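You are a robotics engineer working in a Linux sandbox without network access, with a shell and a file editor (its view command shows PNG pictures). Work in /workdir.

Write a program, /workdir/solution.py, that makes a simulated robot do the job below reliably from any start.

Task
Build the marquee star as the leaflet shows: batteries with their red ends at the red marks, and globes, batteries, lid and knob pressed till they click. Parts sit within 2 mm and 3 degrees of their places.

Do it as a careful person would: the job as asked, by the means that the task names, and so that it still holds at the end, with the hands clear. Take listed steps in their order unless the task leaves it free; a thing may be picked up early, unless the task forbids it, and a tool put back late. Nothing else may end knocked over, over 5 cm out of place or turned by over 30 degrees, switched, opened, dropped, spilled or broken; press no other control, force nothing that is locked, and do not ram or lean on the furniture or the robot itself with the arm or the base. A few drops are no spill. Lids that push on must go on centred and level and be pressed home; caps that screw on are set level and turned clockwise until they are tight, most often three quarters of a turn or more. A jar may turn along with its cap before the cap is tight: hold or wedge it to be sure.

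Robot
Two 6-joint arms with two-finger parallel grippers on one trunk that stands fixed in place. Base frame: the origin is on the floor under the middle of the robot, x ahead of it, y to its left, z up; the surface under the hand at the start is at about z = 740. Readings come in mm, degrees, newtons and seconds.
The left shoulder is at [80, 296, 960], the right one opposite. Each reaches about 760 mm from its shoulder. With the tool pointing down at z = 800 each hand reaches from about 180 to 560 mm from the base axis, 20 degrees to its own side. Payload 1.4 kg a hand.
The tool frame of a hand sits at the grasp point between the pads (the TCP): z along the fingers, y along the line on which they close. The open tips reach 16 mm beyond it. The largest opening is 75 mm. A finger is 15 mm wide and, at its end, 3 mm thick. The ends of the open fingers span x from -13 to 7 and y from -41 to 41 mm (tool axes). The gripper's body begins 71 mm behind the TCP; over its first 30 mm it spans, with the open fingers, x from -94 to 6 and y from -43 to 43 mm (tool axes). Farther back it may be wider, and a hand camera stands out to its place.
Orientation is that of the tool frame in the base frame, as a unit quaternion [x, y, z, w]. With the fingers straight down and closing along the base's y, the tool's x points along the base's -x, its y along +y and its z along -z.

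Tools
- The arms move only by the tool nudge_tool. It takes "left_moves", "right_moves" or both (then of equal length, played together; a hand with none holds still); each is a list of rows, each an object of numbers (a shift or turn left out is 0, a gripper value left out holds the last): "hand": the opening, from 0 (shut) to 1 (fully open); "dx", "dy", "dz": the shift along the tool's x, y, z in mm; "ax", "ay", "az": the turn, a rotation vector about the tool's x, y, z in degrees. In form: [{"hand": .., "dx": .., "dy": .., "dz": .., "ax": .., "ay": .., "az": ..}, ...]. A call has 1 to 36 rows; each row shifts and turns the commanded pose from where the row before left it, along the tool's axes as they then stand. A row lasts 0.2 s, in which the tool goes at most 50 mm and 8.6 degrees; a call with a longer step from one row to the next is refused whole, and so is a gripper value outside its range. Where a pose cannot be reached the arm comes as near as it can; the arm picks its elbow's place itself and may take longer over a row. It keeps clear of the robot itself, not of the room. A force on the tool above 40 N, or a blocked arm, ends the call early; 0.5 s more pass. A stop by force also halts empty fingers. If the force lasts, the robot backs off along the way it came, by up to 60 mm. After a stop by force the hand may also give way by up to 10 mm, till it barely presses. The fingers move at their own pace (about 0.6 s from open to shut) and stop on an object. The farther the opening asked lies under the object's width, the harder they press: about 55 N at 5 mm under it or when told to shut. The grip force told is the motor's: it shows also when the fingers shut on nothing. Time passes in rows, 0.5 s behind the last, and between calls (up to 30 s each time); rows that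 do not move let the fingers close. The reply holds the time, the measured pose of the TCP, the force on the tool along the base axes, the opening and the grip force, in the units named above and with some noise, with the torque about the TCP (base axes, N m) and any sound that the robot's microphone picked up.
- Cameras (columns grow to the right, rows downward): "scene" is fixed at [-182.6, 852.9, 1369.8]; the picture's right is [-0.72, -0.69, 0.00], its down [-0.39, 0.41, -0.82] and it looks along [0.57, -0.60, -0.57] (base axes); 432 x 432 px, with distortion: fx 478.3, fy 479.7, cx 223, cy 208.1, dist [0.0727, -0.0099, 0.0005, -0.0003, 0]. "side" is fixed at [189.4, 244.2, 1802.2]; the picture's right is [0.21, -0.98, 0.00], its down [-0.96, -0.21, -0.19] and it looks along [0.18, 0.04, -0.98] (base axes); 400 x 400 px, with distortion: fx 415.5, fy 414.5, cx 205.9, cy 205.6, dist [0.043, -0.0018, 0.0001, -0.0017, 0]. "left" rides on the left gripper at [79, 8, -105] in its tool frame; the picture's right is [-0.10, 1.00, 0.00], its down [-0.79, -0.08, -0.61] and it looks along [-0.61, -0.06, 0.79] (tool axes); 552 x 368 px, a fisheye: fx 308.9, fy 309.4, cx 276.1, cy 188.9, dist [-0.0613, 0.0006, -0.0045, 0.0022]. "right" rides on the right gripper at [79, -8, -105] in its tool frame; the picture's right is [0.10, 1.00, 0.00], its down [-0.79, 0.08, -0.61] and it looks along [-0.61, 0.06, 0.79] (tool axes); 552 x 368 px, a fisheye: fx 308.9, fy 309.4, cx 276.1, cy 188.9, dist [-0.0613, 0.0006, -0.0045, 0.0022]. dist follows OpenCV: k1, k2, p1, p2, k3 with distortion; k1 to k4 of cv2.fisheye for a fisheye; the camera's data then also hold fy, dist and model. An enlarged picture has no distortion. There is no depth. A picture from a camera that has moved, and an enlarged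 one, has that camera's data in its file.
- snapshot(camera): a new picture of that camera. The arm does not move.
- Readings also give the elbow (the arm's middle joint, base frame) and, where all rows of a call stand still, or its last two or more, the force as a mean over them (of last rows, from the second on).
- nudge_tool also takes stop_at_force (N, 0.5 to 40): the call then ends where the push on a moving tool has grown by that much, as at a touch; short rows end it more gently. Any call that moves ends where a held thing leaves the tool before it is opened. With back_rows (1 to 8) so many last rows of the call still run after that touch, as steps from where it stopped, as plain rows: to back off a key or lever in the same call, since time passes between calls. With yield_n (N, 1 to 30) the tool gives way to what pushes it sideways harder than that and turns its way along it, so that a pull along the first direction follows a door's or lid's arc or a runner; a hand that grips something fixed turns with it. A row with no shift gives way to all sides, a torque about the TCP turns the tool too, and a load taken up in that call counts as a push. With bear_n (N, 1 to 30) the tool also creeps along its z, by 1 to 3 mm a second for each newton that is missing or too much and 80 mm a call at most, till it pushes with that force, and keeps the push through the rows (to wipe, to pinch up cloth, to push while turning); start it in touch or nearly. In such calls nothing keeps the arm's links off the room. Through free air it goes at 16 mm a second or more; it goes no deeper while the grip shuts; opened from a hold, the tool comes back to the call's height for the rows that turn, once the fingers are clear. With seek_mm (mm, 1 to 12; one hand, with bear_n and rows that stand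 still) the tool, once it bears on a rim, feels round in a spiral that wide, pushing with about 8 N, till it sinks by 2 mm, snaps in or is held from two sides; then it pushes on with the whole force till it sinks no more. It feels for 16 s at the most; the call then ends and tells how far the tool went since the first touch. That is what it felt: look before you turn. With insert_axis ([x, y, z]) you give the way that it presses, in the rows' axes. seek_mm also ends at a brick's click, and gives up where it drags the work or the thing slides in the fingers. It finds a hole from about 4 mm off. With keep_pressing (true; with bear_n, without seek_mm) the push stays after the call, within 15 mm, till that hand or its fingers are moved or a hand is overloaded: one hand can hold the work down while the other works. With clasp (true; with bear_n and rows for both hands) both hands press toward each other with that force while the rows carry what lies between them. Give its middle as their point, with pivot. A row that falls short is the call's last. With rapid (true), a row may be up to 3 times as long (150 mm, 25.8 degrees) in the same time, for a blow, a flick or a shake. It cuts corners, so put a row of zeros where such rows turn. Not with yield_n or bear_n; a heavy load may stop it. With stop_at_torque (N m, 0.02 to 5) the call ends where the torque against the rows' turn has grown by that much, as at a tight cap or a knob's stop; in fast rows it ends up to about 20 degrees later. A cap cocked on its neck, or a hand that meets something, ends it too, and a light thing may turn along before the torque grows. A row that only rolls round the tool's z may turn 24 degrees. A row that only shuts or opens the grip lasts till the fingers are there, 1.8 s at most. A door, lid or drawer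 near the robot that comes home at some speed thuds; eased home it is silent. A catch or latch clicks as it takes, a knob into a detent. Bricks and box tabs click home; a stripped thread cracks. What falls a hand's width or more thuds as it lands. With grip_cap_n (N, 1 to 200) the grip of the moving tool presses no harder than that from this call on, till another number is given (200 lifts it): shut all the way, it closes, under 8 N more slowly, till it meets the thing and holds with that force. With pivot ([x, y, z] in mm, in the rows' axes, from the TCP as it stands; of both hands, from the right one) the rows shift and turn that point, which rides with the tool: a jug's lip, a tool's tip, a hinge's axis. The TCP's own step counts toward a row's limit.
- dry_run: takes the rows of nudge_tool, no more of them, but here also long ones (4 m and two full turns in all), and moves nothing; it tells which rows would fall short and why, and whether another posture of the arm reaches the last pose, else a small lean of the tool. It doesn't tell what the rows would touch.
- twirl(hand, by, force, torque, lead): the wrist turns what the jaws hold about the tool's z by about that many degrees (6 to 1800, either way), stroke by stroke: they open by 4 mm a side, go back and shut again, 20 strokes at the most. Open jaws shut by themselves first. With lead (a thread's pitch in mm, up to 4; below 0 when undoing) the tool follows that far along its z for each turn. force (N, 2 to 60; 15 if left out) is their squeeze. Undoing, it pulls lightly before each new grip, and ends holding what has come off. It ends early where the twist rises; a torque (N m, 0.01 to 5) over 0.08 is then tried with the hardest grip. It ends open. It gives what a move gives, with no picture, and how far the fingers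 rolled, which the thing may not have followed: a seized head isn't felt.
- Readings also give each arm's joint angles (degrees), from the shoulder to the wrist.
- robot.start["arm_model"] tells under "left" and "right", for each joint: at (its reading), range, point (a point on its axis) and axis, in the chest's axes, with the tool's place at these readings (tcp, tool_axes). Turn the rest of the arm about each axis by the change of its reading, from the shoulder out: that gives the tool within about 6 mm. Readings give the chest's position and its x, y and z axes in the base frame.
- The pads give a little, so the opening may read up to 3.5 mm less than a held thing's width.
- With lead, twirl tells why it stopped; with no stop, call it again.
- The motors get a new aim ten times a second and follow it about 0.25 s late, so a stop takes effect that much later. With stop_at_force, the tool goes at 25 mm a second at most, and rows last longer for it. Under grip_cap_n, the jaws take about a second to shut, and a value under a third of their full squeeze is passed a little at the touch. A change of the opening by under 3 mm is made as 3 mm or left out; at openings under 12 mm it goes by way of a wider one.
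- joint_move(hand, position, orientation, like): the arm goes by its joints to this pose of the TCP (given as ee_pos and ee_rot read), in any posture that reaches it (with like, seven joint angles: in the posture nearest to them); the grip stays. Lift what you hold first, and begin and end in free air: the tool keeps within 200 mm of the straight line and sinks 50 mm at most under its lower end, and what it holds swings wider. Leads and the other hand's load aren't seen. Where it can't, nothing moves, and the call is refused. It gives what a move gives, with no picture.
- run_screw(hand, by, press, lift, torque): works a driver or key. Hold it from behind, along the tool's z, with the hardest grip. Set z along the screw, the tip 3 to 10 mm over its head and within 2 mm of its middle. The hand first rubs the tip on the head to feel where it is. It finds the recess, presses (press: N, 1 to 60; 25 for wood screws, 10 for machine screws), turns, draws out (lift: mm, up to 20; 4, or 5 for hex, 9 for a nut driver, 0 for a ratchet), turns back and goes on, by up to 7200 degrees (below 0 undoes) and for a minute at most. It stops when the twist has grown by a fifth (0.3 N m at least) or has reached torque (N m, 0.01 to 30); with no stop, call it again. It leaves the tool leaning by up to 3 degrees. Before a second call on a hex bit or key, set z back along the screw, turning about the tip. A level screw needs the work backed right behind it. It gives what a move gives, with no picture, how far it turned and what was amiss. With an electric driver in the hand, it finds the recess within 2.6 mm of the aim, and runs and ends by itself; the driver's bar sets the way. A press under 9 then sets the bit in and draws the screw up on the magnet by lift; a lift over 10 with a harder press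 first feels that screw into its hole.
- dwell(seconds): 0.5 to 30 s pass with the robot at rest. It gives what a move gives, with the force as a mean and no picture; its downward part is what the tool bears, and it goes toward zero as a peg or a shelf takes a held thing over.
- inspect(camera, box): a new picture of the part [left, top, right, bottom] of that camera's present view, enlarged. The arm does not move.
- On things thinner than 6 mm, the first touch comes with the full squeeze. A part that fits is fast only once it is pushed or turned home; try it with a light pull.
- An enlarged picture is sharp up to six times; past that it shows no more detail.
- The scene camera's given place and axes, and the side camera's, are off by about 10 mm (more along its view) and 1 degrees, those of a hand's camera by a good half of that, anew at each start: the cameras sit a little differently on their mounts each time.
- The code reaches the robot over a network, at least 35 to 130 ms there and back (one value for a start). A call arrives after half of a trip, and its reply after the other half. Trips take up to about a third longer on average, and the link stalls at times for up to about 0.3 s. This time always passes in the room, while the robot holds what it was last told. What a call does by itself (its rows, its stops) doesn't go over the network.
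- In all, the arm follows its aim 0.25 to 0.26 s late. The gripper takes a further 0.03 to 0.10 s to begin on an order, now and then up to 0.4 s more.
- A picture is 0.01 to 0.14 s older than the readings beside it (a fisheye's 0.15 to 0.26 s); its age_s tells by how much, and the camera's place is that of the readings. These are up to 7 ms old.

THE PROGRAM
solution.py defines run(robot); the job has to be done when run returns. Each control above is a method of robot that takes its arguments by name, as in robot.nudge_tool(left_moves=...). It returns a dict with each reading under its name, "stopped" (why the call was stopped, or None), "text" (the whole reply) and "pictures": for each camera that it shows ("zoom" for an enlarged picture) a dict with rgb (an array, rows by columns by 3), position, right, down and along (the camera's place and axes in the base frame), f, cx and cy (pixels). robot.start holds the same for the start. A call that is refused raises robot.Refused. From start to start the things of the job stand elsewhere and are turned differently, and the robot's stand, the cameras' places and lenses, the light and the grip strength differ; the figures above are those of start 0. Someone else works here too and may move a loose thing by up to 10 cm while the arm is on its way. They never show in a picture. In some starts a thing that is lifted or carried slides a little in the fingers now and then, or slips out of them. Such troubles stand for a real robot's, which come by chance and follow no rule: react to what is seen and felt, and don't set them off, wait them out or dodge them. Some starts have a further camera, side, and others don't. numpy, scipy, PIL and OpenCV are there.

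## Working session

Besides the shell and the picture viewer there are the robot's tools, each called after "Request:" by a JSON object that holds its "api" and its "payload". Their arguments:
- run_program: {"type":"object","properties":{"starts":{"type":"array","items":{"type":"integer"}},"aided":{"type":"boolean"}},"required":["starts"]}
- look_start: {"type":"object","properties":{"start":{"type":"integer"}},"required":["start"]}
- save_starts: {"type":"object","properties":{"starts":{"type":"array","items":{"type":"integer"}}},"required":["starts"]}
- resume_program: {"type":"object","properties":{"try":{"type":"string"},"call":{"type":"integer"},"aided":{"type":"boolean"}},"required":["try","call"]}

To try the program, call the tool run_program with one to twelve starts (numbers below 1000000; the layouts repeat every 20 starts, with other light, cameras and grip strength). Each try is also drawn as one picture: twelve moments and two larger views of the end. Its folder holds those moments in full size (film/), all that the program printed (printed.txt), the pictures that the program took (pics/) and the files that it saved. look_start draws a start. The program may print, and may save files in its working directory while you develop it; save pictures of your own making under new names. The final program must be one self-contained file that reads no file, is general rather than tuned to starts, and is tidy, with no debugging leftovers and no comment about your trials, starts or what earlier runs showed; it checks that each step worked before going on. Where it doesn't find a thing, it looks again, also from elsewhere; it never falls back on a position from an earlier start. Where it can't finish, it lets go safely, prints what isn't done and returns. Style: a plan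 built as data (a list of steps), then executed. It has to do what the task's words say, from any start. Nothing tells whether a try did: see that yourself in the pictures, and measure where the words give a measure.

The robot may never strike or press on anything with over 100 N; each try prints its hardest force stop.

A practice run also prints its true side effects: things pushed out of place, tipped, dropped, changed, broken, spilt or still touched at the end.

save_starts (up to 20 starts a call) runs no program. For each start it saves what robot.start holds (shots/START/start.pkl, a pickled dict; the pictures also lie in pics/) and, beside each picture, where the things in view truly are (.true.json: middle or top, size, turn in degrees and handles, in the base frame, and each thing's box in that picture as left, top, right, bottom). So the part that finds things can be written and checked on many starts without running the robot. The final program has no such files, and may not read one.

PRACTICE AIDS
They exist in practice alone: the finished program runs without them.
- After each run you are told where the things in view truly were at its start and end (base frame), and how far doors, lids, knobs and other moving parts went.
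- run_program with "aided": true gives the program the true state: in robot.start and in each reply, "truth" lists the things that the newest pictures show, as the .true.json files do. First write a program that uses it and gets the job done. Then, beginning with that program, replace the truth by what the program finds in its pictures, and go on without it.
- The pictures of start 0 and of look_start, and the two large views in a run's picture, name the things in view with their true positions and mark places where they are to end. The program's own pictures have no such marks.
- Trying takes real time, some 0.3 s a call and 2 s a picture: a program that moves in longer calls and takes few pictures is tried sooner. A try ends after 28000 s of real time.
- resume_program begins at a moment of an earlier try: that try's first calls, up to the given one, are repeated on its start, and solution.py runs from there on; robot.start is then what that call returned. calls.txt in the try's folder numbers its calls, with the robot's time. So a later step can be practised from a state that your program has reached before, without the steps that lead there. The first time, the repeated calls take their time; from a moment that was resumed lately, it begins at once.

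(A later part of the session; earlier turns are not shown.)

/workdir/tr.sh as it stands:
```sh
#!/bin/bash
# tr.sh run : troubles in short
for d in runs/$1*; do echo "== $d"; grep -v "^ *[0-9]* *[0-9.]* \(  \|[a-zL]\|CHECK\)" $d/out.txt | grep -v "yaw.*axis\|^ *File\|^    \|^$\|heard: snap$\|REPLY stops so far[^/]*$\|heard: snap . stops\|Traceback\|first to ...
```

Request:
{"api": "run_program", "payload": {"starts": [16,33,21,41,53,57,76,45,37,29], "aided": true}}

```text
start 16: the program ran to its end; ended at 1124 s after 453 calls; force stops 0; side effects: none; picture: runs/032_start16/film.png
truly, at the start (base frame, mm): star backboard middle [296.0, 168.0, 751.0], turned -91.0 degrees; glitter liner middle [333.0, 464.0, 775.0], turned -98.0 degrees; star rim middle [333.0, 464.0, 759.0], turned -98.0 degrees; white globe middle [403.0, -19.0, 758.0], turned 83.0 degrees; pink globe middle [451.0, -126.0, 759.0], turned -118.0 degrees; white globe middle [404.0, -228.0, 758.0], turned 86.0 degrees; white globe middle [374.0, -73.0, 761.0], turned -98.0 degrees; pink globe middle [374.0, -114.0, 758.0], turned 98.0 degrees; battery middle [240.0, -28.0, 760.0], turned -98.0 degrees; battery middle [284.0, -35.0, 760.0], turned -98.0 degrees; battery middle [327.0, -41.0, 760.0], turned -98.0 degrees; battery lid middle [271.0, -144.0, 755.0], turned 57.0 degrees; dimmer knob middle [316.0, -216.0, 754.0], turned 85.0 degrees; globe tray middle [329.0, -102.0, 749.0], turned -98.0 degrees; marquee leaflet middle [637.0, 173.0, 873.0], turned -90.0 degrees; star tray middle [328.0, 465.0, 753.0], turned -98.0 degrees
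truly, at the end (base frame, mm): star backboard middle [329.0, 167.0, 751.0], turned -88.0 degrees; glitter liner middle [347.0, 173.0, 760.0], turned 56.0 degrees; star rim middle [346.0, 161.0, 758.0], turned 128.0 degrees; white globe middle [309.0, 198.0, 769.0], turned 32.0 degrees; pink globe middle [369.0, 220.0, 769.0], turned -50.0 degrees; white globe middle [312.0, 134.0, 769.0], turned -87.0 degrees; white globe middle [408.0, 170.0, 769.0], turned 137.0 degrees; pink globe middle [373.0, 117.0, 769.0], turned -39.0 degrees; battery middle [227.0, 177.0, 754.0], turned -88.0 degrees; battery middle [245.0, 177.0, 754.0], turned -88.0 degrees; battery middle [209.0, 176.0, 754.0], turned -88.0 degrees; battery lid middle [227.0, 177.0, 765.0], turned -88.0 degrees; dimmer knob middle [229.0, 117.0, 759.0], turned -51.0 degrees; star tray middle [328.0, 465.0, 753.0], turned -98.0 degrees; folded teal t-shirt middle [530.0, -455.0, 771.0], turned -89.0 degrees; folded teal t-shirt middle [540.0, -451.0, 750.0], turned -91.0 degrees
all steps done

start 33: the program ran to its end; ended at 1167 s after 473 calls; force stops 0; side effects: none; picture: runs/032_start33/film.png
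truly, at the start (base frame, mm): star backboard middle [355.0, 201.0, 751.0], turned -89.0 degrees; glitter liner middle [366.0, 452.0, 781.0], turned -104.0 degrees; star rim middle [371.0, 510.0, 759.0], turned -11.0 degrees; white globe middle [509.0, -61.0, 758.0], turned -19.0 degrees; pink globe middle [490.0, -106.0, 758.0], turned 150.0 degrees; white globe middle [547.0, -162.0, 752.0], turned -138.0 degrees; white globe middle [438.0, -41.0, 758.0], turned 28.0 degrees; pink globe middle [433.0, -228.0, 758.0], turned 112.0 degrees; battery middle [295.0, -71.0, 760.0], turned -91.0 degrees; battery middle [339.0, -71.0, 760.0], turned -91.0 degrees; battery middle [383.0, -72.0, 760.0], turned -91.0 degrees; battery lid middle [314.0, -186.0, 755.0], turned -91.0 degrees; dimmer knob middle [381.0, -196.0, 754.0], turned 37.0 degrees; globe tray middle [393.0, -132.0, 749.0], turned -91.0 degrees; marquee leaflet middle [685.0, 183.0, 873.0], turned -93.0 degrees; star tray middle [361.0, 481.0, 753.0], turned -89.0 degrees
truly, at the end (base frame, mm): star backboard middle [354.0, 201.0, 751.0], turned -89.0 degrees; glitter liner middle [390.0, 201.0, 760.0], turned -89.0 degrees; star rim middle [390.0, 201.0, 758.0], turned -89.0 degrees; white globe middle [336.0, 232.0, 769.0], turned 78.0 degrees; pink globe middle [397.0, 150.0, 769.0], turned 96.0 degrees; white globe middle [337.0, 169.0, 769.0], turned -25.0 degrees; white globe middle [434.0, 202.0, 769.0], turned -53.0 degrees; pink globe middle [396.0, 253.0, 769.0], turned 82.0 degrees; battery middle [253.0, 213.0, 754.0], turned -90.0 degrees; battery middle [271.0, 213.0, 754.0], turned -89.0 degrees; battery middle [235.0, 213.0, 754.0], turned -90.0 degrees; battery lid middle [253.0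, 213.0, 765.0], turned -90.0 degrees; dimmer knob middle [254.0, 153.0, 759.0], turned 50.0 degrees; star tray middle [361.0, 481.0, 753.0], turned -89.0 degrees; folded teal t-shirt middle [580.0, -455.0, 771.0], turned -89.0 degrees; folded teal t-shirt middle [590.0, -451.0, 750.0], turned -91.0 degrees
all steps done

start 21: the program ran to its end; ended at 1104 s after 453 calls; force stops 0; side effects: none; picture: runs/032_start21/film.png
truly, at the start (base frame, mm): star backboard middle [324.0, 160.0, 751.0], turned -97.0 degrees; glitter liner middle [326.0, 454.0, 778.0], turned -90.0 degrees; star rim middle [309.0, 460.0, 759.0], turned 54.0 degrees; white globe middle [469.0, -4.0, 752.0], turned -16.0 degrees; pink globe middle [423.0, -192.0, 761.0], turned -98.0 degrees; white globe middle [426.0, -255.0, 758.0], turned 151.0 degrees; white globe middle [411.0, -135.0, 758.0], turned -60.0 degrees; pink globe middle [363.0, -219.0, 761.0], turned -98.0 degrees; battery middle [239.0, -106.0, 760.0], turned -98.0 degrees; battery middle [282.0, -112.0, 760.0], turned -98.0 degrees; battery middle [326.0, -118.0, 760.0], turned -98.0 degrees; battery lid middle [244.0, -188.0, 755.0], turned -111.0 degrees; dimmer knob middle [261.0, -261.0, 754.0], turned 8.0 degrees; globe tray middle [328.0, -179.0, 749.0], turned -98.0 degrees; marquee leaflet middle [644.0, 127.0, 873.0], turned -87.0 degrees
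truly, at the end (base frame, mm): star backboard middle [343.0, 160.0, 751.0], turned -98.0 degrees; glitter liner middle [361.0, 153.0, 760.0], turned 118.0 degrees; star rim middle [374.0, 166.0, 758.0], turned -26.0 degrees; white globe middle [422.0, 149.0, 769.0], turned 14.0 degrees; pink globe middle [392.0, 205.0, 769.0], turned -17.0 degrees; white globe middle [321.0, 132.0, 769.0], turned -18.0 degrees; white globe middle [330.0, 194.0, 769.0], turned 72.0 degrees; pink globe middle [378.0, 103.0, 769.0], turned -86.0 degrees; battery middle [245.0, 189.0, 754.0], turned -98.0 degrees; battery middle [263.0, 186.0, 754.0], turned -98.0 degrees; battery middle [227.0, 191.0, 754.0], turned -98.0 degrees; battery lid middle [245.0, 189.0, 765.0], turned -99.0 degrees; dimmer knob middle [236.0, 129.0, 759.0], turned -18.0 degrees; star tray middle [334.0, 451.0, 753.0], turned -78.0 degrees; folded teal t-shirt middle [530.0, -505.0, 771.0], turned -89.0 degrees; folded teal t-shirt middle [540.0, -501.0, 750.0], turned -91.0 degrees
all steps done

start 41: the program ran to its end; ended at 1037 s after 428 calls; force stops 0; side effects: none; picture: runs/032_start41/film.png
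truly, at the start (base frame, mm): star backboard middle [324.0, 160.0, 751.0], turned -97.0 degrees; glitter liner middle [326.0, 454.0, 778.0], turned -90.0 degrees; star rim middle [309.0, 460.0, 759.0], turned 54.0 degrees; white globe middle [469.0, -4.0, 752.0], turned -16.0 degrees; pink globe middle [423.0, -192.0, 761.0], turned -98.0 degrees; white globe middle [426.0, -255.0, 758.0], turned 151.0 degrees; white globe middle [411.0, -135.0, 758.0], turned -60.0 degrees; pink globe middle [363.0, -219.0, 761.0], turned -98.0 degrees; battery middle [239.0, -106.0, 760.0], turned -98.0 degrees; battery middle [282.0, -112.0, 760.0], turned -98.0 degrees; battery middle [326.0, -118.0, 760.0], turned -98.0 degrees; battery lid middle [244.0, -188.0, 755.0], turned -111.0 degrees; dimmer knob middle [261.0, -261.0, 754.0], turned 8.0 degrees; globe tray middle [328.0, -179.0, 749.0], turned -98.0 degrees; marquee leaflet middle [644.0, 127.0, 873.0], turned -87.0 degrees; folded teal t-shirt middle [530.0, -505.0, 771.0], turned -89.0 degrees
truly, at the end (base frame, mm): star backboard middle [342.0, 159.0, 751.0], turned -97.0 degrees; glitter liner middle [359.0, 152.0, 760.0], turned 119.0 degrees; star rim middle [372.0, 166.0, 758.0], turned -25.0 degrees; white globe middle [421.0, 149.0, 769.0], turned -26.0 degrees; pink globe middle [377.0, 103.0, 769.0], turned -110.0 degrees; white globe middle [328.0, 193.0, 769.0], turned 139.0 degrees; white globe middle [320.0, 130.0, 769.0], turned 36.0 degrees; pink globe middle [390.0, 205.0, 769.0], turned -69.0 degrees; battery middle [243.0, 186.0, 754.0], turned -98.0 degrees; battery middle [261.0, 184.0, 754.0], turned -97.0 degrees; battery middle [225.0, 189.0, 754.0], turned -97.0 degrees; battery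 lid middle [243.0, 186.0, 765.0], turned -97.0 degrees; dimmer knob middle [235.0, 127.0, 759.0], turned 161.0 degrees; star tray middle [334.0, 451.0, 753.0], turned -78.0 degrees; folded teal t-shirt middle [530.0, -505.0, 771.0], turned -89.0 degrees; folded teal t-shirt middle [540.0, -501.0, 750.0], turned -91.0 degrees
all steps done

start 53: the program ran to its end; ended at 1225 s after 520 calls; force stops 0; side effects: none; picture: runs/032_start53/film.png
truly, at the start (base frame, mm): star backboard middle [355.0, 201.0, 751.0], turned -89.0 degrees; glitter liner middle [366.0, 452.0, 781.0], turned -104.0 degrees; star rim middle [371.0, 510.0, 759.0], turned -11.0 degrees; white globe middle [509.0, -61.0, 758.0], turned -19.0 degrees; pink globe middle [490.0, -106.0, 758.0], turned 150.0 degrees; white globe middle [547.0, -162.0, 752.0], turned -138.0 degrees; white globe middle [438.0, -41.0, 758.0], turned 28.0 degrees; pink globe middle [433.0, -228.0, 758.0], turned 112.0 degrees; battery middle [295.0, -71.0, 760.0], turned -91.0 degrees; battery middle [339.0, -71.0, 760.0], turned -91.0 degrees; battery middle [383.0, -72.0, 760.0], turned -91.0 degrees; battery lid middle [314.0, -186.0, 755.0], turned -91.0 degrees; dimmer knob middle [381.0, -196.0, 754.0], turned 37.0 degrees; globe tray middle [393.0, -132.0, 749.0], turned -91.0 degrees; folded teal t-shirt middle [580.0, -455.0, 771.0], turned -89.0 degrees; folded teal t-shirt middle [590.0, -451.0, 750.0], turned -91.0 degrees
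truly, at the end (base frame, mm): star backboard middle [354.0, 201.0, 751.0], turned -90.0 degrees; glitter liner middle [373.0, 196.0, 760.0], turned 127.0 degrees; star rim middle [390.0, 202.0, 758.0], turned -89.0 degrees; white globe middle [336.0, 233.0, 769.0], turned -79.0 degrees; pink globe middle [397.0, 150.0, 769.0], turned 43.0 degrees; white globe middle [336.0, 169.0, 769.0], turned 19.0 degrees; white globe middle [434.0, 202.0, 769.0], turned -112.0 degrees; pink globe middle [396.0, 253.0, 769.0], turned 122.0 degrees; battery middle [252.0, 214.0, 754.0], turned -90.0 degrees; battery middle [270.0, 214.0, 754.0], turned -91.0 degrees; battery middle [234.0, 214.0, 754.0], turned -90.0 degrees; battery lid middle [253.0, 214.0, 765.0], turned -90.0 degrees; dimmer knob middle [253.0, 154.0, 759.0], turned 82.0 degrees; star tray middle [361.0, 481.0, 753.0], turned -89.0 degrees; folded teal t-shirt middle [580.0, -455.0, 771.0], turned -89.0 degrees; folded teal t-shirt middle [590.0, -451.0, 750.0], turned -91.0 degrees
all steps done

start 57: the program ran to its end; ended at 1215 s after 499 calls; force stops 0; side effects: none; picture: runs/032_start57/film.png
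truly, at the start (base frame, mm): star backboard middle [320.0, 223.0, 751.0], turned -94.0 degrees; glitter liner middle [315.0, 502.0, 775.0], turned -88.0 degrees; star rim middle [316.0, 502.0, 759.0], turned -88.0 degrees; white globe middle [462.0, 69.0, 758.0], turned 72.0 degrees; pink globe middle [513.0, -46.0, 752.0], turned -155.0 degrees; white globe middle [533.0, -120.0, 752.0], turned 121.0 degrees; white globe middle [397.0, 16.0, 758.0], turned 93.0 degrees; pink globe middle [392.0, -37.0, 758.0], turned 77.0 degrees; battery middle [246.0, 15.0, 760.0], turned -90.0 degrees; battery middle [290.0, 15.0, 760.0], turned -90.0 degrees; battery middle [334.0, 15.0, 760.0], turned -90.0 degrees; battery lid middle [257.0, -94.0, 755.0], turned 101.0 degrees; dimmer knob middle [323.0, -104.0, 754.0], turned 51.0 degrees; folded teal t-shirt middle [530.0, -404.0, 771.0], turned -89.0 degrees; marquee leaflet middle [632.0, 246.0, 873.0], turned -95.0 degrees; folded teal t-shirt middle [540.0, -400.0, 750.0], turned -91.0 degrees
truly, at the end (base frame, mm): star backboard middle [343.0, 220.0, 751.0], turned -94.0 degrees; glitter liner middle [361.0, 224.0, 760.0], turned 50.0 degrees; star rim middle [371.0, 207.0, 758.0], turned -166.0 degrees; white globe middle [327.0, 252.0, 769.0], turned 26.0 degrees; pink globe middle [388.0, 268.0, 769.0], turned 79.0 degrees; white globe middle [323.0, 189.0, 769.0], turned -37.0 degrees; white globe middle [422.0, 214.0, 769.0], turned -64.0 degrees; pink globe middle [382.0, 166.0, 769.0], turned -26.0 degrees; battery middle [225.0, 241.0, 755.0], turned -94.0 degrees; battery middle [260.0, 239.0, 754.0], turned -94.0 degrees; battery middle [242.0, 240.0, 754.0], turned -93.0 degrees; battery lid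 middle [243.0, 240.0, 765.0], turned 86.0 degrees; dimmer knob middle [239.0, 180.0, 759.0], turned -54.0 degrees; star tray middle [311.0, 501.0, 753.0], turned -88.0 degrees; folded teal t-shirt middle [530.0, -404.0, 771.0], turned -89.0 degrees; folded teal t-shirt middle [540.0, -400.0, 750.0], turned -91.0 degrees
all steps done

start 76: the program ran to its end; ended at 1257 s after 496 calls; force stops 0; side effects: none; picture: runs/032_start76/film.png
truly, at the start (base frame, mm): star backboard middle [296.0, 168.0, 751.0], turned -91.0 degrees; glitter liner middle [333.0, 464.0, 775.0], turned -98.0 degrees; star rim middle [333.0, 464.0, 759.0], turned -98.0 degrees; white globe middle [403.0, -19.0, 758.0], turned 83.0 degrees; pink globe middle [451.0, -126.0, 759.0], turned -118.0 degrees; white globe middle [404.0, -228.0, 758.0], turned 86.0 degrees; white globe middle [374.0, -73.0, 761.0], turned -98.0 degrees; pink globe middle [374.0, -114.0, 758.0], turned 98.0 degrees; battery middle [240.0, -28.0, 760.0], turned -98.0 degrees; battery middle [284.0, -35.0, 760.0], turned -98.0 degrees; battery middle [327.0, -41.0, 760.0], turned -98.0 degrees; battery lid middle [271.0, -144.0, 755.0], turned 57.0 degrees; dimmer knob middle [316.0, -216.0, 754.0], turned 85.0 degrees; globe tray middle [329.0, -102.0, 749.0], turned -98.0 degrees; marquee leaflet middle [637.0, 173.0, 873.0], turned -90.0 degrees; star tray middle [328.0, 465.0, 753.0], turned -98.0 degrees
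truly, at the end (base frame, mm): star backboard middle [333.0, 170.0, 751.0], turned -93.0 degrees; glitter liner middle [361.0, 159.0, 760.0], turned -165.0 degrees; star rim middle [350.0, 163.0, 758.0], turned 123.0 degrees; white globe middle [316.0, 203.0, 769.0], turned 26.0 degrees; pink globe middle [378.0, 219.0, 769.0], turned -153.0 degrees; white globe middle [313.0, 139.0, 769.0], turned 49.0 degrees; white globe middle [412.0, 166.0, 769.0], turned -74.0 degrees; pink globe middle [372.0, 116.0, 769.0], turned -100.0 degrees; battery middle [232.0, 189.0, 754.0], turned -93.0 degrees; battery middle [250.0, 188.0, 754.0], turned -92.0 degrees; battery middle [214.0, 190.0, 754.0], turned -93.0 degrees; battery lid middle [232.0, 189.0, 765.0], turned -93.0 degrees; dimmer knob middle [229.0, 130.0, 759.0], turned -26.0 degrees; star tray middle [328.0, 465.0, 753.0], turned -98.0 degrees; folded teal t-shirt middle [530.0, -455.0, 771.0], turned -89.0 degrees; folded teal t-shirt middle [540.0, -451.0, 750.0], turned -91.0 degrees
all steps done

start 45: the program ran to its end; ended at 1192 s after 487 calls; force stops 0; side effects: none; picture: runs/032_start45/film.png
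truly, at the start (base frame, mm): star backboard middle [353.0, 127.0, 751.0], turned -89.0 degrees; glitter liner middle [380.0, 448.0, 775.0], turned -87.0 degrees; star rim middle [381.0, 448.0, 759.0], turned -87.0 degrees; white globe middle [482.0, -61.0, 759.0], turned -147.0 degrees; pink globe middle [561.0, -174.0, 752.0], turned 2.0 degrees; white globe middle [512.0, -393.0, 752.0], turned 83.0 degrees; white globe middle [404.0, -137.0, 758.0], turned -161.0 degrees; pink globe middle [446.0, -203.0, 758.0], turned 99.0 degrees; battery middle [296.0, -85.0, 760.0], turned -90.0 degrees; battery middle [340.0, -85.0, 760.0], turned -90.0 degrees; battery middle [384.0, -85.0, 760.0], turned -90.0 degrees; battery lid middle [317.0, -200.0, 755.0], turned -90.0 degrees; dimmer knob middle [381.0, -243.0, 754.0], turned -116.0 degrees; globe tray middle [395.0, -145.0, 749.0], turned -90.0 degrees; marquee leaflet middle [693.0, 136.0, 873.0], turned -98.0 degrees; star tray middle [376.0, 447.0, 753.0], turned -87.0 degrees
truly, at the end (base frame, mm): star backboard middle [353.0, 127.0, 751.0], turned -89.0 degrees; glitter liner middle [382.0, 118.0, 760.0], turned -161.0 degrees; star rim middle [381.0, 137.0, 758.0], turned -17.0 degrees; white globe middle [335.0, 158.0, 769.0], turned -21.0 degrees; pink globe middle [397.0, 76.0, 769.0], turned 92.0 degrees; white globe middle [336.0, 94.0, 769.0], turned 154.0 degrees; white globe middle [433.0, 129.0, 769.0], turned -174.0 degrees; pink globe middle [394.0, 179.0, 769.0], turned -69.0 degrees; battery middle [252.0, 138.0, 754.0], turned -89.0 degrees; battery middle [270.0, 139.0, 755.0], turned -89.0 degrees; battery middle [234.0, 138.0, 754.0], turned -88.0 degrees; battery lid middle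 [252.0, 138.0, 765.0], turned -89.0 degrees; dimmer knob middle [253.0, 78.0, 759.0], turned -125.0 degrees; star tray middle [376.0, 447.0, 753.0], turned -87.0 degrees; folded teal t-shirt middle [581.0, -507.0, 771.0], turned -88.0 degrees
all steps done

start 37: the program ran to its end; ended at 1168 s after 483 calls; force stops 0; side effects: none; picture: runs/032_start37/film.png
truly, at the start (base frame, mm): star backboard middle [320.0, 223.0, 751.0], turned -94.0 degrees; glitter liner middle [315.0, 502.0, 775.0], turned -88.0 degrees; star rim middle [316.0, 502.0, 759.0], turned -88.0 degrees; white globe middle [462.0, 69.0, 758.0], turned 72.0 degrees; pink globe middle [513.0, -46.0, 752.0], turned -155.0 degrees; white globe middle [533.0, -120.0, 752.0], turned 121.0 degrees; white globe middle [397.0, 16.0, 758.0], turned 93.0 degrees; pink globe middle [392.0, -37.0, 758.0], turned 77.0 degrees; battery middle [246.0, 15.0, 760.0], turned -90.0 degrees; battery middle [290.0, 15.0, 760.0], turned -90.0 degrees; battery middle [334.0, 15.0, 760.0], turned -90.0 degrees; battery lid middle [257.0, -94.0, 755.0], turned 101.0 degrees; dimmer knob middle [323.0, -104.0, 754.0], turned 51.0 degrees; globe tray middle [345.0, -45.0, 749.0], turned -90.0 degrees; star tray middle [311.0, 501.0, 753.0], turned -88.0 degrees; marquee leaflet middle [632.0, 246.0, 873.0], turned -95.0 degrees
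truly, at the end (base frame, mm): star backboard middle [344.0, 221.0, 751.0], turned -95.0 degrees; glitter liner middle [379.0, 218.0, 760.0], turned -95.0 degrees; star rim middle [373.0, 228.0, 758.0], turned -22.0 degrees; white globe middle [323.0, 191.0, 769.0], turned 115.0 degrees; pink globe middle [382.0, 167.0, 769.0], turned -18.0 degrees; white globe middle [423.0, 215.0, 769.0], turned 74.0 degrees; white globe middle [328.0, 254.0, 769.0], turned 133.0 degrees; pink globe middle [390.0, 269.0, 769.0], turned -134.0 degrees; battery middle [244.0, 243.0, 754.0], turned -94.0 degrees; battery middle [226.0, 245.0, 755.0], turned -95.0 degrees; battery middle [262.0, 242.0, 754.0], turned -94.0 degrees; battery lid middle [244.0, 243.0, 765.0], turned 85.0 degrees; dimmer knob middle [239.0, 184.0, 759.0], turned 140.0 degrees; star tray middle [311.0, 501.0, 753.0], turned -88.0 degrees; folded teal t-shirt middle [530.0, -404.0, 771.0], turned -89.0 degrees; folded teal t-shirt middle [540.0, -400.0, 750.0], turned -91.0 degrees
all steps done

start 29: the program ran to its end; ended at 1085 s after 441 calls; force stops 0; side effects: none; picture: runs/032_start29/film.png
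truly, at the start (base frame, mm): star backboard middle [367.0, 160.0, 751.0], turned -95.0 degrees; glitter liner middle [388.0, 444.0, 775.0], turned -81.0 degrees; star rim middle [388.0, 444.0, 759.0], turned -81.0 degrees; white globe middle [463.0, -26.0, 758.0], turned -92.0 degrees; pink globe middle [482.0, -98.0, 758.0], turned 84.0 degrees; white globe middle [464.0, -182.0, 758.0], turned -29.0 degrees; white globe middle [438.0, -99.0, 761.0], turned -89.0 degrees; pink globe middle [434.0, -225.0, 758.0], turned -7.0 degrees; battery middle [299.0, -75.0, 760.0], turned -89.0 degrees; battery middle [343.0, -75.0, 760.0], turned -89.0 degrees; battery middle [387.0, -74.0, 760.0], turned -89.0 degrees; battery lid middle [313.0, -166.0, 755.0], turned -54.0 degrees; dimmer knob middle [394.0, -131.0, 754.0], turned 86.0 degrees; globe tray middle [398.0, -134.0, 749.0], turned -89.0 degrees; star tray middle [383.0, 443.0, 753.0], turned -81.0 degrees; marquee leaflet middle [692.0, 136.0, 873.0], turned -90.0 degrees
truly, at the end (base frame, mm): star backboard middle [367.0, 159.0, 751.0], turned -95.0 degrees; glitter liner middle [395.0, 148.0, 760.0], turned -167.0 degrees; star rim middle [403.0, 156.0, 758.0], turned -95.0 degrees; white globe middle [347.0, 129.0, 769.0], turned 164.0 degrees; pink globe middle [406.0, 105.0, 769.0], turned 91.0 degrees; white globe middle [352.0, 192.0, 769.0], turned -53.0 degrees; white globe middle [447.0, 153.0, 769.0], turned -138.0 degrees; pink globe middle [414.0, 207.0, 769.0], turned 77.0 degrees; battery middle [267.0, 181.0, 754.0], turned -94.0 degrees; battery middle [285.0, 180.0, 754.0], turned -94.0 degrees; battery middle [250.0, 183.0, 754.0], turned -94.0 degrees; battery lid middle [268.0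, 181.0, 765.0], turned 85.0 degrees; dimmer knob middle [263.0, 121.0, 759.0], turned 33.0 degrees; star tray middle [383.0, 443.0, 753.0], turned -81.0 degrees; folded teal t-shirt middle [580.0, -505.0, 771.0], turned -89.0 degrees; folded teal t-shirt middle [590.0, -501.0, 750.0], turned -91.0 degrees
all steps done
```

```bash
cd /workdir; ls runs/032_start16 | grep -v "^f[0-9]"; ./tr.sh 032 150; for d in runs/032*; do echo -n "$(basename $d):$(grep -c 'heard:.*snap' $d/out.txt) "; done
```

```text
c0.pkl
c1.pkl
c10.pkl
c11.pkl
c12.pkl
c2.pkl
c3.pkl
c4.pkl
c5.pkl
c6.pkl
c7.pkl
c8.pkl
c9.pkl
calls.txt
film
film.png
log.pkl
out.txt
pics
printed.txt
solution.py
== runs/032_start16
D0@104|D1@123|D2@141| 152  376.9 REPLY the left forearm leant on something, up to 5 N|D3@178|D4@227|D5@277|D6@315|D7@351|D8@374|D9@397|D10@429|D11@451|real 2021.2270820140839 cpu 181.537030329|
== runs/032_start21
D0@107|D1@128|white globe at the top: the white globe is not where it was|D2@193|D3@212|D4@233|D5@265|D6@315|D7@349|D8@373|D9@410|D10@432|D11@451|real 1981.6448919773102 cpu 227.650148736|
== runs/032_start29
D0@104| 111  250.9 REPLY stopped in row 7 (left hand): the held thing left the tool; the commanded pose is now the measured one|rim round the liner: stopped in row 7 (left hand): the held thing left the tool; the commanded pose is now the measured one|D1@132|D2@150|D3@187|pink globe on the right: the pink globe is not where it was|D4@230|D5@280|D6@315|D7@340|D8@363|D9@400|D10@421|D11@439|real 1941.4308059215546 cpu 180.214204929|
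== runs/032_start33
D0@112|D1@134|D2@168|D3@220|D4@276|D5@309|D6@346|D7@371|D8@396|D9@434|D10@452|D11@471|real 1970.7299840450287 cpu 165.810667126|
== runs/032_start37
D0@109|D1@129|D2@167|D3@219|D4@257|D5@310|D6@357|D7@393|D8@417|D9@441|D10@461|D11@481|real 2024.3700332641602 cpu 174.892393739|
== runs/032_start41
D0@112|D1@133|D2@173|D3@191|D4@214|white globe at the lower left: the white globe is not where it was|D5@256|D6@291|D7@325|D8@348|D9@386|D10@407|D11@426|real 1873.0545375347137 cpu 199.644670427|
== runs/032_start45
      2 glitter liner over the sockets: the liner is not where it was|D0@135|D1@156|D2@196|D3@254|D4@295|D5@329|D6@365|D7@389|D8@412|D9@448|D10@467|D11@485|real 2079.120181322098 cpu 207.090850199|
== runs/032_start53
D0@155|D1@178|D2@212|D3@267|D4@312|D5@348|D6@383|D7@408|D8@433|D9@475|D10@497|D11@518|real 2055.8532285690308 cpu 184.739772459|
== runs/032_start57
D0@121|D1@142|D2@195|D3@231|D4@277|white globe at the lower left: the white globe is not where it was|D5@321|white globe at the lower left: something is in the way of the hand|D6@375|D7@410|D8@433|D9@457|D10@477|D11@497|real 2069.5632395744324 cpu 182.137305055|
== runs/032_start76
D0@114|D1@133|D2@153|D3@191|pink globe on the right: the pink globe is not where it was|D4@252|D5@301|D6@352|D7@387|D8@410|D9@441|D10@474|D11@494|real 2225.5054376125336 cpu 236.458110445|
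032_start16:10 032_start21:10 032_start29:10 032_start33:10 032_start37:10 032_start41:10 032_start45:10 032_start53:10 032_start57:10 032_start76:10 
```

```bash
cd /workdir && sed -n '/DONE 2/,/DONE 3/p' runs/032_start16/out.txt | cut -c1-200 | head -30; echo; sed -n '/CHECKPOINT c0/,/DONE 0/p' runs/032_start45/out.txt | cut -c1-200; echo; sed -n '/DONE 5/,/DONE 6/p' runs/032_start57/out.txt | cut -c1-200 | head -50; cat runs/032_start16/printed.txt
```

```text
 141  332.1 DONE 2 white globe at the top
 142  333.2 CHECKPOINT c3
 142  333.2 LEG pink globe on the left: left cost 9.3 last False w 24.6 take [ 441.31 -120.42  766.93] z [ 0.6  -0.35 -0.72] put [424.42  81.27 767.43] z [-0.37 -0.44 -0.82]
 144  354.3 neck 10.6 tilt 99 bearing 153 upright -37.7 rival -17.3
 144  354.3 sight pink globe share 0.99 length 84 off [ 0.52 -0.57  2.2  -2.96 -0.   -0.47] at [ 447.   -123.06  757.44] axis [-0.88  0.45 -0.16] error 0.9 hue 0.11 [f066]
 144  354.3 take changes by [ 1.5   0.21 -1.45 -1.7  -0.01 -2.43] cost 5.3
 145  358.2    settle 0 [ 1.02 -0.79 -0.14] turn 0.27
 146  360.0 gripped width 23.0 for 24.6 miss [ 0.82 -0.68 -0.21] force [ 0.33 -0.27  0.72]
 147  362.6 lifted width 23.0 force [ 1.   0.6 -1.5]
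 149  370.3 held pink globe share 0.91 length 60 off [-0.37 -0.03 -0.4   0.13 -0.29 -0.26] in tool [ 0.27  0.08 10.94] [f067]
 149  370.3 set-down changes by [-0.23 -0.07  1.05  0.05 -0.21  0.08] costs [4.14 4.14 4.15 4.15] tilt 20
 150  373.7    settle 0 [-0.63  0.53 -0.21] turn 0.26
 151  375.3    touch 3.2 force [-1.5  0.5  0.9]
 152  376.9 REPLY the left forearm leant on something, up to 5 N
 152  376.9    touch 1.6 force [0.7 0.1 2.4]
 152  376.9 set down miss [ 8.37 -2.46  1.84] force [0.7 0.1 2.4]
 156  385.8 LEG pink globe on the left: left cost 0.2 last True w 24.6 take [432.59  78.02 769.6 ] z [ 0.  0. -1.] put [339.93 218.39 782.4 ] z [-0.  0. -1.]
 158  397.8 neck 9.5 tilt 0 bearing 24 upright 9.5 rival -13.3
 158  397.8 sight pink globe share 0.92 length 82 off [ 2.99  2.8  -0.9   0.    0.   24.  ] at [435.58  80.83 756.7 ] axis [0. 0. 1.] error 0.9 hue 0.14 [f068]
 158  397.8 take changes by [-2.99  2.8   0.    0.    0.    0.  ] cost 3.0
 159  401.7    settle 0 [ 0.24 -0.08  0.23] turn 0.09
 160  403.6 gripped width 23.0 for 24.6 miss [-0.55  0.31 -1.38] force [-1.48  1.37  1.32]
 161  406.2 lifted width 23.0 force [ 0.7 -0.4 -1. ]
 163  410.1 board share 0.81 length 1264 off [-0.61  0.65 -0.69  0.22  0.06 -0.09] [f069]
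 164  410.1 held pink globe share 0.92 length 69 off [ 0.29 -0.07  0.88 -0.54 -0.7   0.33] in tool [-0.05  0.06 11.35] [f070]
 164  410.1 put changes by [-0.25  0.58  0.12 -0.21  0.46 -0.  ] cost 3.4 miss [ 0.94 -0.2  39.87] turn 0.5 lead [-0.23  0.03  0.  ]
 165  413.8    settle 0 [ 0.38 -0.87  0.11] turn 0.10
 166  416.5    settle 1 [-1.14  0.79 -0.8 ] turn 0.27
 167  419.1    settle 2 [-0.13  0.85  0.93] turn 0.26
 168  419.1 held pink globe share 0.73 length 63 off [ 0.12 -0.12  0.26  0.67  0.57 -0.15] in tool [-0.2   0.   11.09] [f071]

  91  187.0 CHECKPOINT c0
backboard [378.89 127.96 740.  ] yaw -89 axis [0. 0. 1.]
leaflet [599.87 151.05 740.  ] yaw -97 axis [ 0. -0.  1.]
tray [374.25 445.53 740.  ] yaw 93 axis [0. 0. 1.]
tray [ 393.4  -144.13  740.  ] yaw 90 axis [0. 0. 1.]
battery [293.78 -86.66 760.1 ] yaw -90 axis [-0.    0.01  1.  ]
battery [337.09 -86.96 760.1 ] yaw -90 axis [0.   0.01 1.  ]
battery [380.14 -87.27 760.1 ] yaw -90 axis [0.   0.01 1.  ]
lid [ 314.11 -199.96  746.  ] yaw 90 axis [ 0.01 -0.    1.  ]
pink globe [ 443.26 -202.21  758.3 ] yaw -171 axis [ 0.99  0.16 -0.05]
knob [ 376.92 -242.43  746.  ] yaw 1 axis [-0.01  0.01  1.  ]
liner [369.25 448.13 772.  ] yaw 57 axis [0.   0.03 1.  ]
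rim [370.53 449.3  746.  ] yaw 57 axis [ 0.01 -0.01  1.  ]
white globe [479.44 -51.45 758.3 ] yaw -63 axis [-0.45  0.89 -0.1 ]
pink globe [ 560.21 -179.23  752.3 ] yaw -87 axis [ 0.05 -1.    0.  ]
white globe [ 403.62 -137.4   758.3 ] yaw 108 axis [-0.31  0.95  0.  ]
white globe [ 504.81 -388.88  752.3 ] yaw 171 axis [-0.99  0.16  0.  ]
holders [ 393.4  -144.13  740.  ] yaw -90 axis [0. 0. 1.]
stand [374.25 445.53 740.  ] yaw 93 axis [0. 0. 1.]
  91  187.0 LEG glitter liner over the sockets: left cost 0.0 last True w 24 take [369.32 448.91 794.99] z [-0.   -0.03 -1.  ] put [378.89 127.96 774.4 ] z [ 0.  0. -1.]
  94  195.9 board share 0.83 length 1343 off [ 0.68 -0.07 -0.51 -0.17 -0.08  0.08] [f050]
  96  202.5 sight liner share 0.87 length 590 off [ 0.73 -1.84 -0.43  1.16 -1.87  0.31] at [371.19 447.72 771.58] axis [ 0. -0.  1.] error 0.4 hue 0.84 [f051]
glitter liner over the sockets: the liner is not where it was
  98  202.5 confirm liner False share 0.85 length 468 hue 0.81 at [370.71 447.84 770.91] [f052]
  99  205.8 look from left [342.62 402.07 849.3 ] for ['liner']
 101  205.8 confirm liner True share 0.83 length 369 hue 0.31 at [370.05 448.17 770.56] [f053]
 101  205.8 LEG glitter liner over the sockets: left cost 0.1 last True w 24 take [370.57 446.89 794.97] z [-0.05  0.01 -1.  ] put [378.94 127.33 773.89] z [-0. -0. -1.]
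 103  210.5 board share 0.95 length 975 off [-0.12  0.47 -1.01 -0.13 -0.07 -0.08] [f054]
 105  215.1 sight liner share 0.86 length 485 off [ 2.26  0.55  0.14 -2.32 -1.17 -0.34] at [370.16 449.3  772.12] axis [ 0.01 -0.    1.  ] error -0.1 hue 0.80 [f055]
glitter liner over the sockets: the liner is not where it was
 107  215.1 confirm liner False share 0.87 length 462 hue 0.79 at [370.2  449.33 772.02] [f056]
 108  218.3 look from left [344.7  402.88 846.  ] for ['liner']
 110  218.3 confirm liner False share 0.91 length 563 hue 0.66 at [369.59 448.58 773.6 ] [f057]
 111  223.3 look from left [418.26 431.12 853.13] for ['liner']
 113  223.3 confirm liner True share 0.84 length 606 hue 0.55 at [370.26 448.19 772.54] [f058]
 113  223.3 LEG glitter liner over the sockets: left cost 0.0 last True w 24 take [370.3  448.18 795.  ] z [-0.    0.01 -1.  ] put [379.38 127.46 773.39] z [-0. -0. -1.]
 115  228.4 board share 0.98 length 773 off [-0.24 -0.11 -0.99 -0.15 -0.09  0.02] [f059]
 117  233.2 sight liner share 0.86 length 577 off [ 0.54 -1.8  -0.21 -0.26  0.15 -0.27] at [372.01 447.84 771.78] axis [ 0. -0.  1.] error 0.2 hue 0.49 [f060]
 117  233.2 take changes by [ 1.16 -1.36 -0.01  0.    0.3   0.27] cost 3.0
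 118  236.7    settle 0 [-0.3   0.86 -0.18] turn 0.45
 119  238.4 gripped width 21.7 for 24 miss [-0.86  0.34 -1.24] force [-0.6  -0.05  0.8 ]
 120  241.0 lifted width 21.7 force [-0.9  0.3 -1.9]
 122  246.4 board share 0.97 length 212 off [ 0.34  0.16 -0.9  -0.16  0.02  0.05] [f061]
 123  246.4 held liner share 0.96 length 504 off [ 0.61  0.88 -4.94  0.07 -0.25 -0.12] in tool [-0.26  0.05 27.76] [f062]
 123  246.4 put changes by [ 0.51 -0.04 -4.87  0.03  0.47 -0.27] cost 3.0 miss [ 1.36  1.2  33.65] turn 0.8 lead [-0.42 -0.21  0.  ]
 124  249.7    settle 0 [-0.19  0.81  1.02] turn 0.39
 125  252.3    settle 1 [ 1.13 -0.38  0.73] turn 0.15
 126  254.9    settle 2 [ 0.03 -0.38 -0.87] turn 0.35
 127  254.9 held liner share 0.96 length 534 off [ 0.07  0.08 -0.29  0.   -0.   -0.05] in tool [-0.36  0.04 28.05] [f063]
 127  254.9 put changes by [ 0.11  0.02 -0.29 -0.    0.   -0.05] cost 3.0 miss [ 0.12 -0.33 15.85] turn 0.4 lead [-0.42 -0.21  0.  ]
 128  257.0 down miss [-0.19 -0.42  0.09] force [1.  0.9 4.8]
 129  258.3 bear 4 z 749.9 ceiling 759.0 force [1.55 0.02 7.34]
 130  259.5 relaxed miss [-0.1   0.17  0.67] force [0.24 0.12 0.89]
 134  266.4 board share 0.94 length 410 off [-0.29 -0.19 -0.63 -0.08 -0.06 -0.04] [f064]
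 135  266.4 check liner share 0.97 length 631 off [-0.15 -0.76  0.81 -0.08  0.04 -0.27] [f065]
 135  266.4 DONE 0 glitter liner over the sockets

 321  818.8 DONE 5 white globe at the lower right
 322  819.9 CHECKPOINT c6
 322  819.9 LEG white globe at the lower left: left cost 16.3 last False w 24.6 take [465.1   76.14 762.9 ] z [ 0.23 -0.41 -0.88] put [426.    62.1  769.58] z [-0.   -0.34 -0.94]
 324  830.3 neck 22.3 tilt 90 bearing 342 upright -22.0 rival -10.0
 324  830.3 sight white globe share 1.00 length 84 off [-5.84 -4.57 -3.12  0.    0.    0.  ] at [463.44  67.82 758.14] axis [ 0.95 -0.31  0.  ] error -5.8 hue 0.18 [f105]
 324  830.3 neck 22.4 tilt 90 bearing 342 upright -22.9 rival -9.8
 324  830.3 sight white globe share 1.00 length 71 off [-0.15 -4.5  -3.27  0.    0.    0.  ] at [463.31  67.93 752.45] axis [ 0.95 -0.31  0.  ] error -0.1 hue 0.17 [f106]
 324  830.3 take changes by [ 2.38 -5.02  0.33  0.    0.    0.  ] cost 8.1
 325  834.6    settle 0 [ 0.38 -1.07  3.86] turn 0.23
white globe at the lower left: something is in the way of the hand
 328  842.6 LEG white globe at the lower left: left cost 12.9 last False w 29.9 take [460.79  68.75 764.3 ] z [-0. -0. -1.] put [427.87  56.13 770.3 ] z [ 0.  0. -1.]
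 330  853.9 neck 6.9 tilt 87 bearing 342 upright -13.4 rival -11.7
 330  853.9 sight white globe share 0.99 length 91 off [-5.46 -0.15  0.86  0.   -3.    0.  ] at [464.08  67.52 757.76] axis [ 0.95 -0.31  0.05] error -5.5 hue 0.32 [f107]
 330  853.9 neck 7.2 tilt 87 bearing 342 upright -16.6 rival -11.9
 330  853.9 sight white globe share 1.00 length 85 off [-0.09 -0.12  0.87  0.   -3.    0.  ] at [464.1   67.55 752.39] axis [ 0.95 -0.31  0.05] error -0.1 hue 0.32 [f108]
 330  853.9 take changes by [-0.12  0.25  0.16 -3.    0.    0.  ] cost 5.7
 331  858.5    settle 0 [-0.33  0.11  0.01] turn 0.13
 332  860.4 gripped width 29.0 for 29.9 miss [-0.52  0.63 -0.03] force [-0.32  0.68  0.81]
 333  863.1 lifted width 29.0 force [ 0.   0.9 -0.7]
 336  872.2 held white globe share 0.93 length 84 off [0.09 0.16 0.36 0.03 2.55 0.79] in tool [ 0.16  3.02 12.11] [f109]
 336  872.2 set-down changes by [-0.16 -0.89  0.03 -2.49  0.    0.1 ] costs [3.35 3.25 3.12 3.  ] tilt 90
 337  875.7    settle 0 [-2.09 -0.14 -0.47] turn 0.36
 338  877.3    touch 5.5 force [0.8 0.4 0.6]
 339  879.0    touch 2.1 force [ 0.5 -0.8  3.2]
 339  879.0 set down miss [-2.07  0.   -1.06] force [ 0.5 -0.8  3.2]
 341  883.5 LEG white globe at the lower left: left cost 7.0 last False w 24.6 take [418.59  63.52 767.52] z [ 0.45 -0.46 -0.77] put [429.44  63.96 773.43] z [-0.29 -0.5  -0.82]
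 343  895.7 neck 8.3 tilt 90 bearing 135 upright -13.6 rival -9.0
 343  895.7 sight white globe share 1.00 length 82 off [ 0.1   1.62  2.46  0.32  0.2  -1.04] at [421.05  58.58 758.24] axis [-0.71  0.71  0.  ] error 0.1 hue 0.14 [f110]
 343  895.7 take changes by [ 1.95 -1.58 -1.55  0.21 -0.2   0.25] cost 4.7
 344  899.6    settle 0 [ 0.95 -0.13  1.14] turn 0.22
 345  901.5 gripped width 23.0 for 24.6 miss [ 0.7  -0.35  1.05] force [-0.06  0.24  1.33]
 346  904.1 lifted width 23.0 force [ 0.7 -1.4 -1.5]
 348  911.7 held white globe share 0.77 length 59 off [ 0.7   0.02  0.2  -0.   -0.15  0.03] in tool [ 1.93  0.02 12.8 ] [f111]
 348  911.7 set-down changes by [-1.92 -0.03 -0.8  -0.04 -0.05 -0.05] costs [4.01 4.   4.   4.  ] tilt 15
 349  915.1    settle 0 [ 0.14  0.45 -0.35] turn 0.24
 350  916.8    touch 3.6 force [-3.1  0.4  2.3]
 351  918.4    touch 0.5 force [-5.3  1.2  4.1]
 351  918.4 set down miss [ 1.89 -0.65  2.62] force [-5.3  1.2  4.1]
 353  923.4 LEG white globe at the lower left: left cost 0.1 last True w 24.6 take [429.21  61.24 775.55] z [ 0.09  0.   -1.  ] put [304.48 254.58 782.69] z [ 0.04  0.07 -1.  ]
 355  928.3 neck 7.7 tilt 0 bearing 24 upright 7.7 rival -10.7
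 355  928.3 sight white globe share 1.00 length 83 off [-0.16  5.56  1.68  0.    0.   24.  ] at [430.09  66.79 765.28] axis [0. 0. 1.] error -1.7 hue 0.18 [f112]
 355  928.3 take changes by [ 0.16  5.56 -0.01  0.    0.    0.  ] cost 3.0
 356  932.3    settle 0 [-0.06  0.61  0.12] turn 0.40
 357  934.2 gripped width 22.9 for 24.6 miss [ 0.02  0.65 -0.68] force [ 1.78 -0.59  2.84]
 358  936.8 lifted width 22.9 force [-0.7  0.1 -0.8]
 360  941.7 board share 0.88 length 1614 off [-2.25  0.67 -1.27 -0.28  0.2  -0.11] [f113]
 361  941.7 held white globe share 0.88 length 66 off [ 0.49 -0.12 -0.93 -0.91 -0.64 -0.02] in tool [-0.46  0.06 13.09] [f114]
 361  941.7 put changes by [-1.66 -0.01 -0.76 -0.78  0.86  0.06] cost 3.2 miss [-1.63 -0.97 37.59] turn 0.8 lead [ 0.07 -0.39  0.  ]
 362  945.6    settle 0 [-1.4   0.21  0.33] turn 0.24
 363  948.2    settle 1 [ 1.31  0.66 -0.58] turn 0.11
all steps done
```

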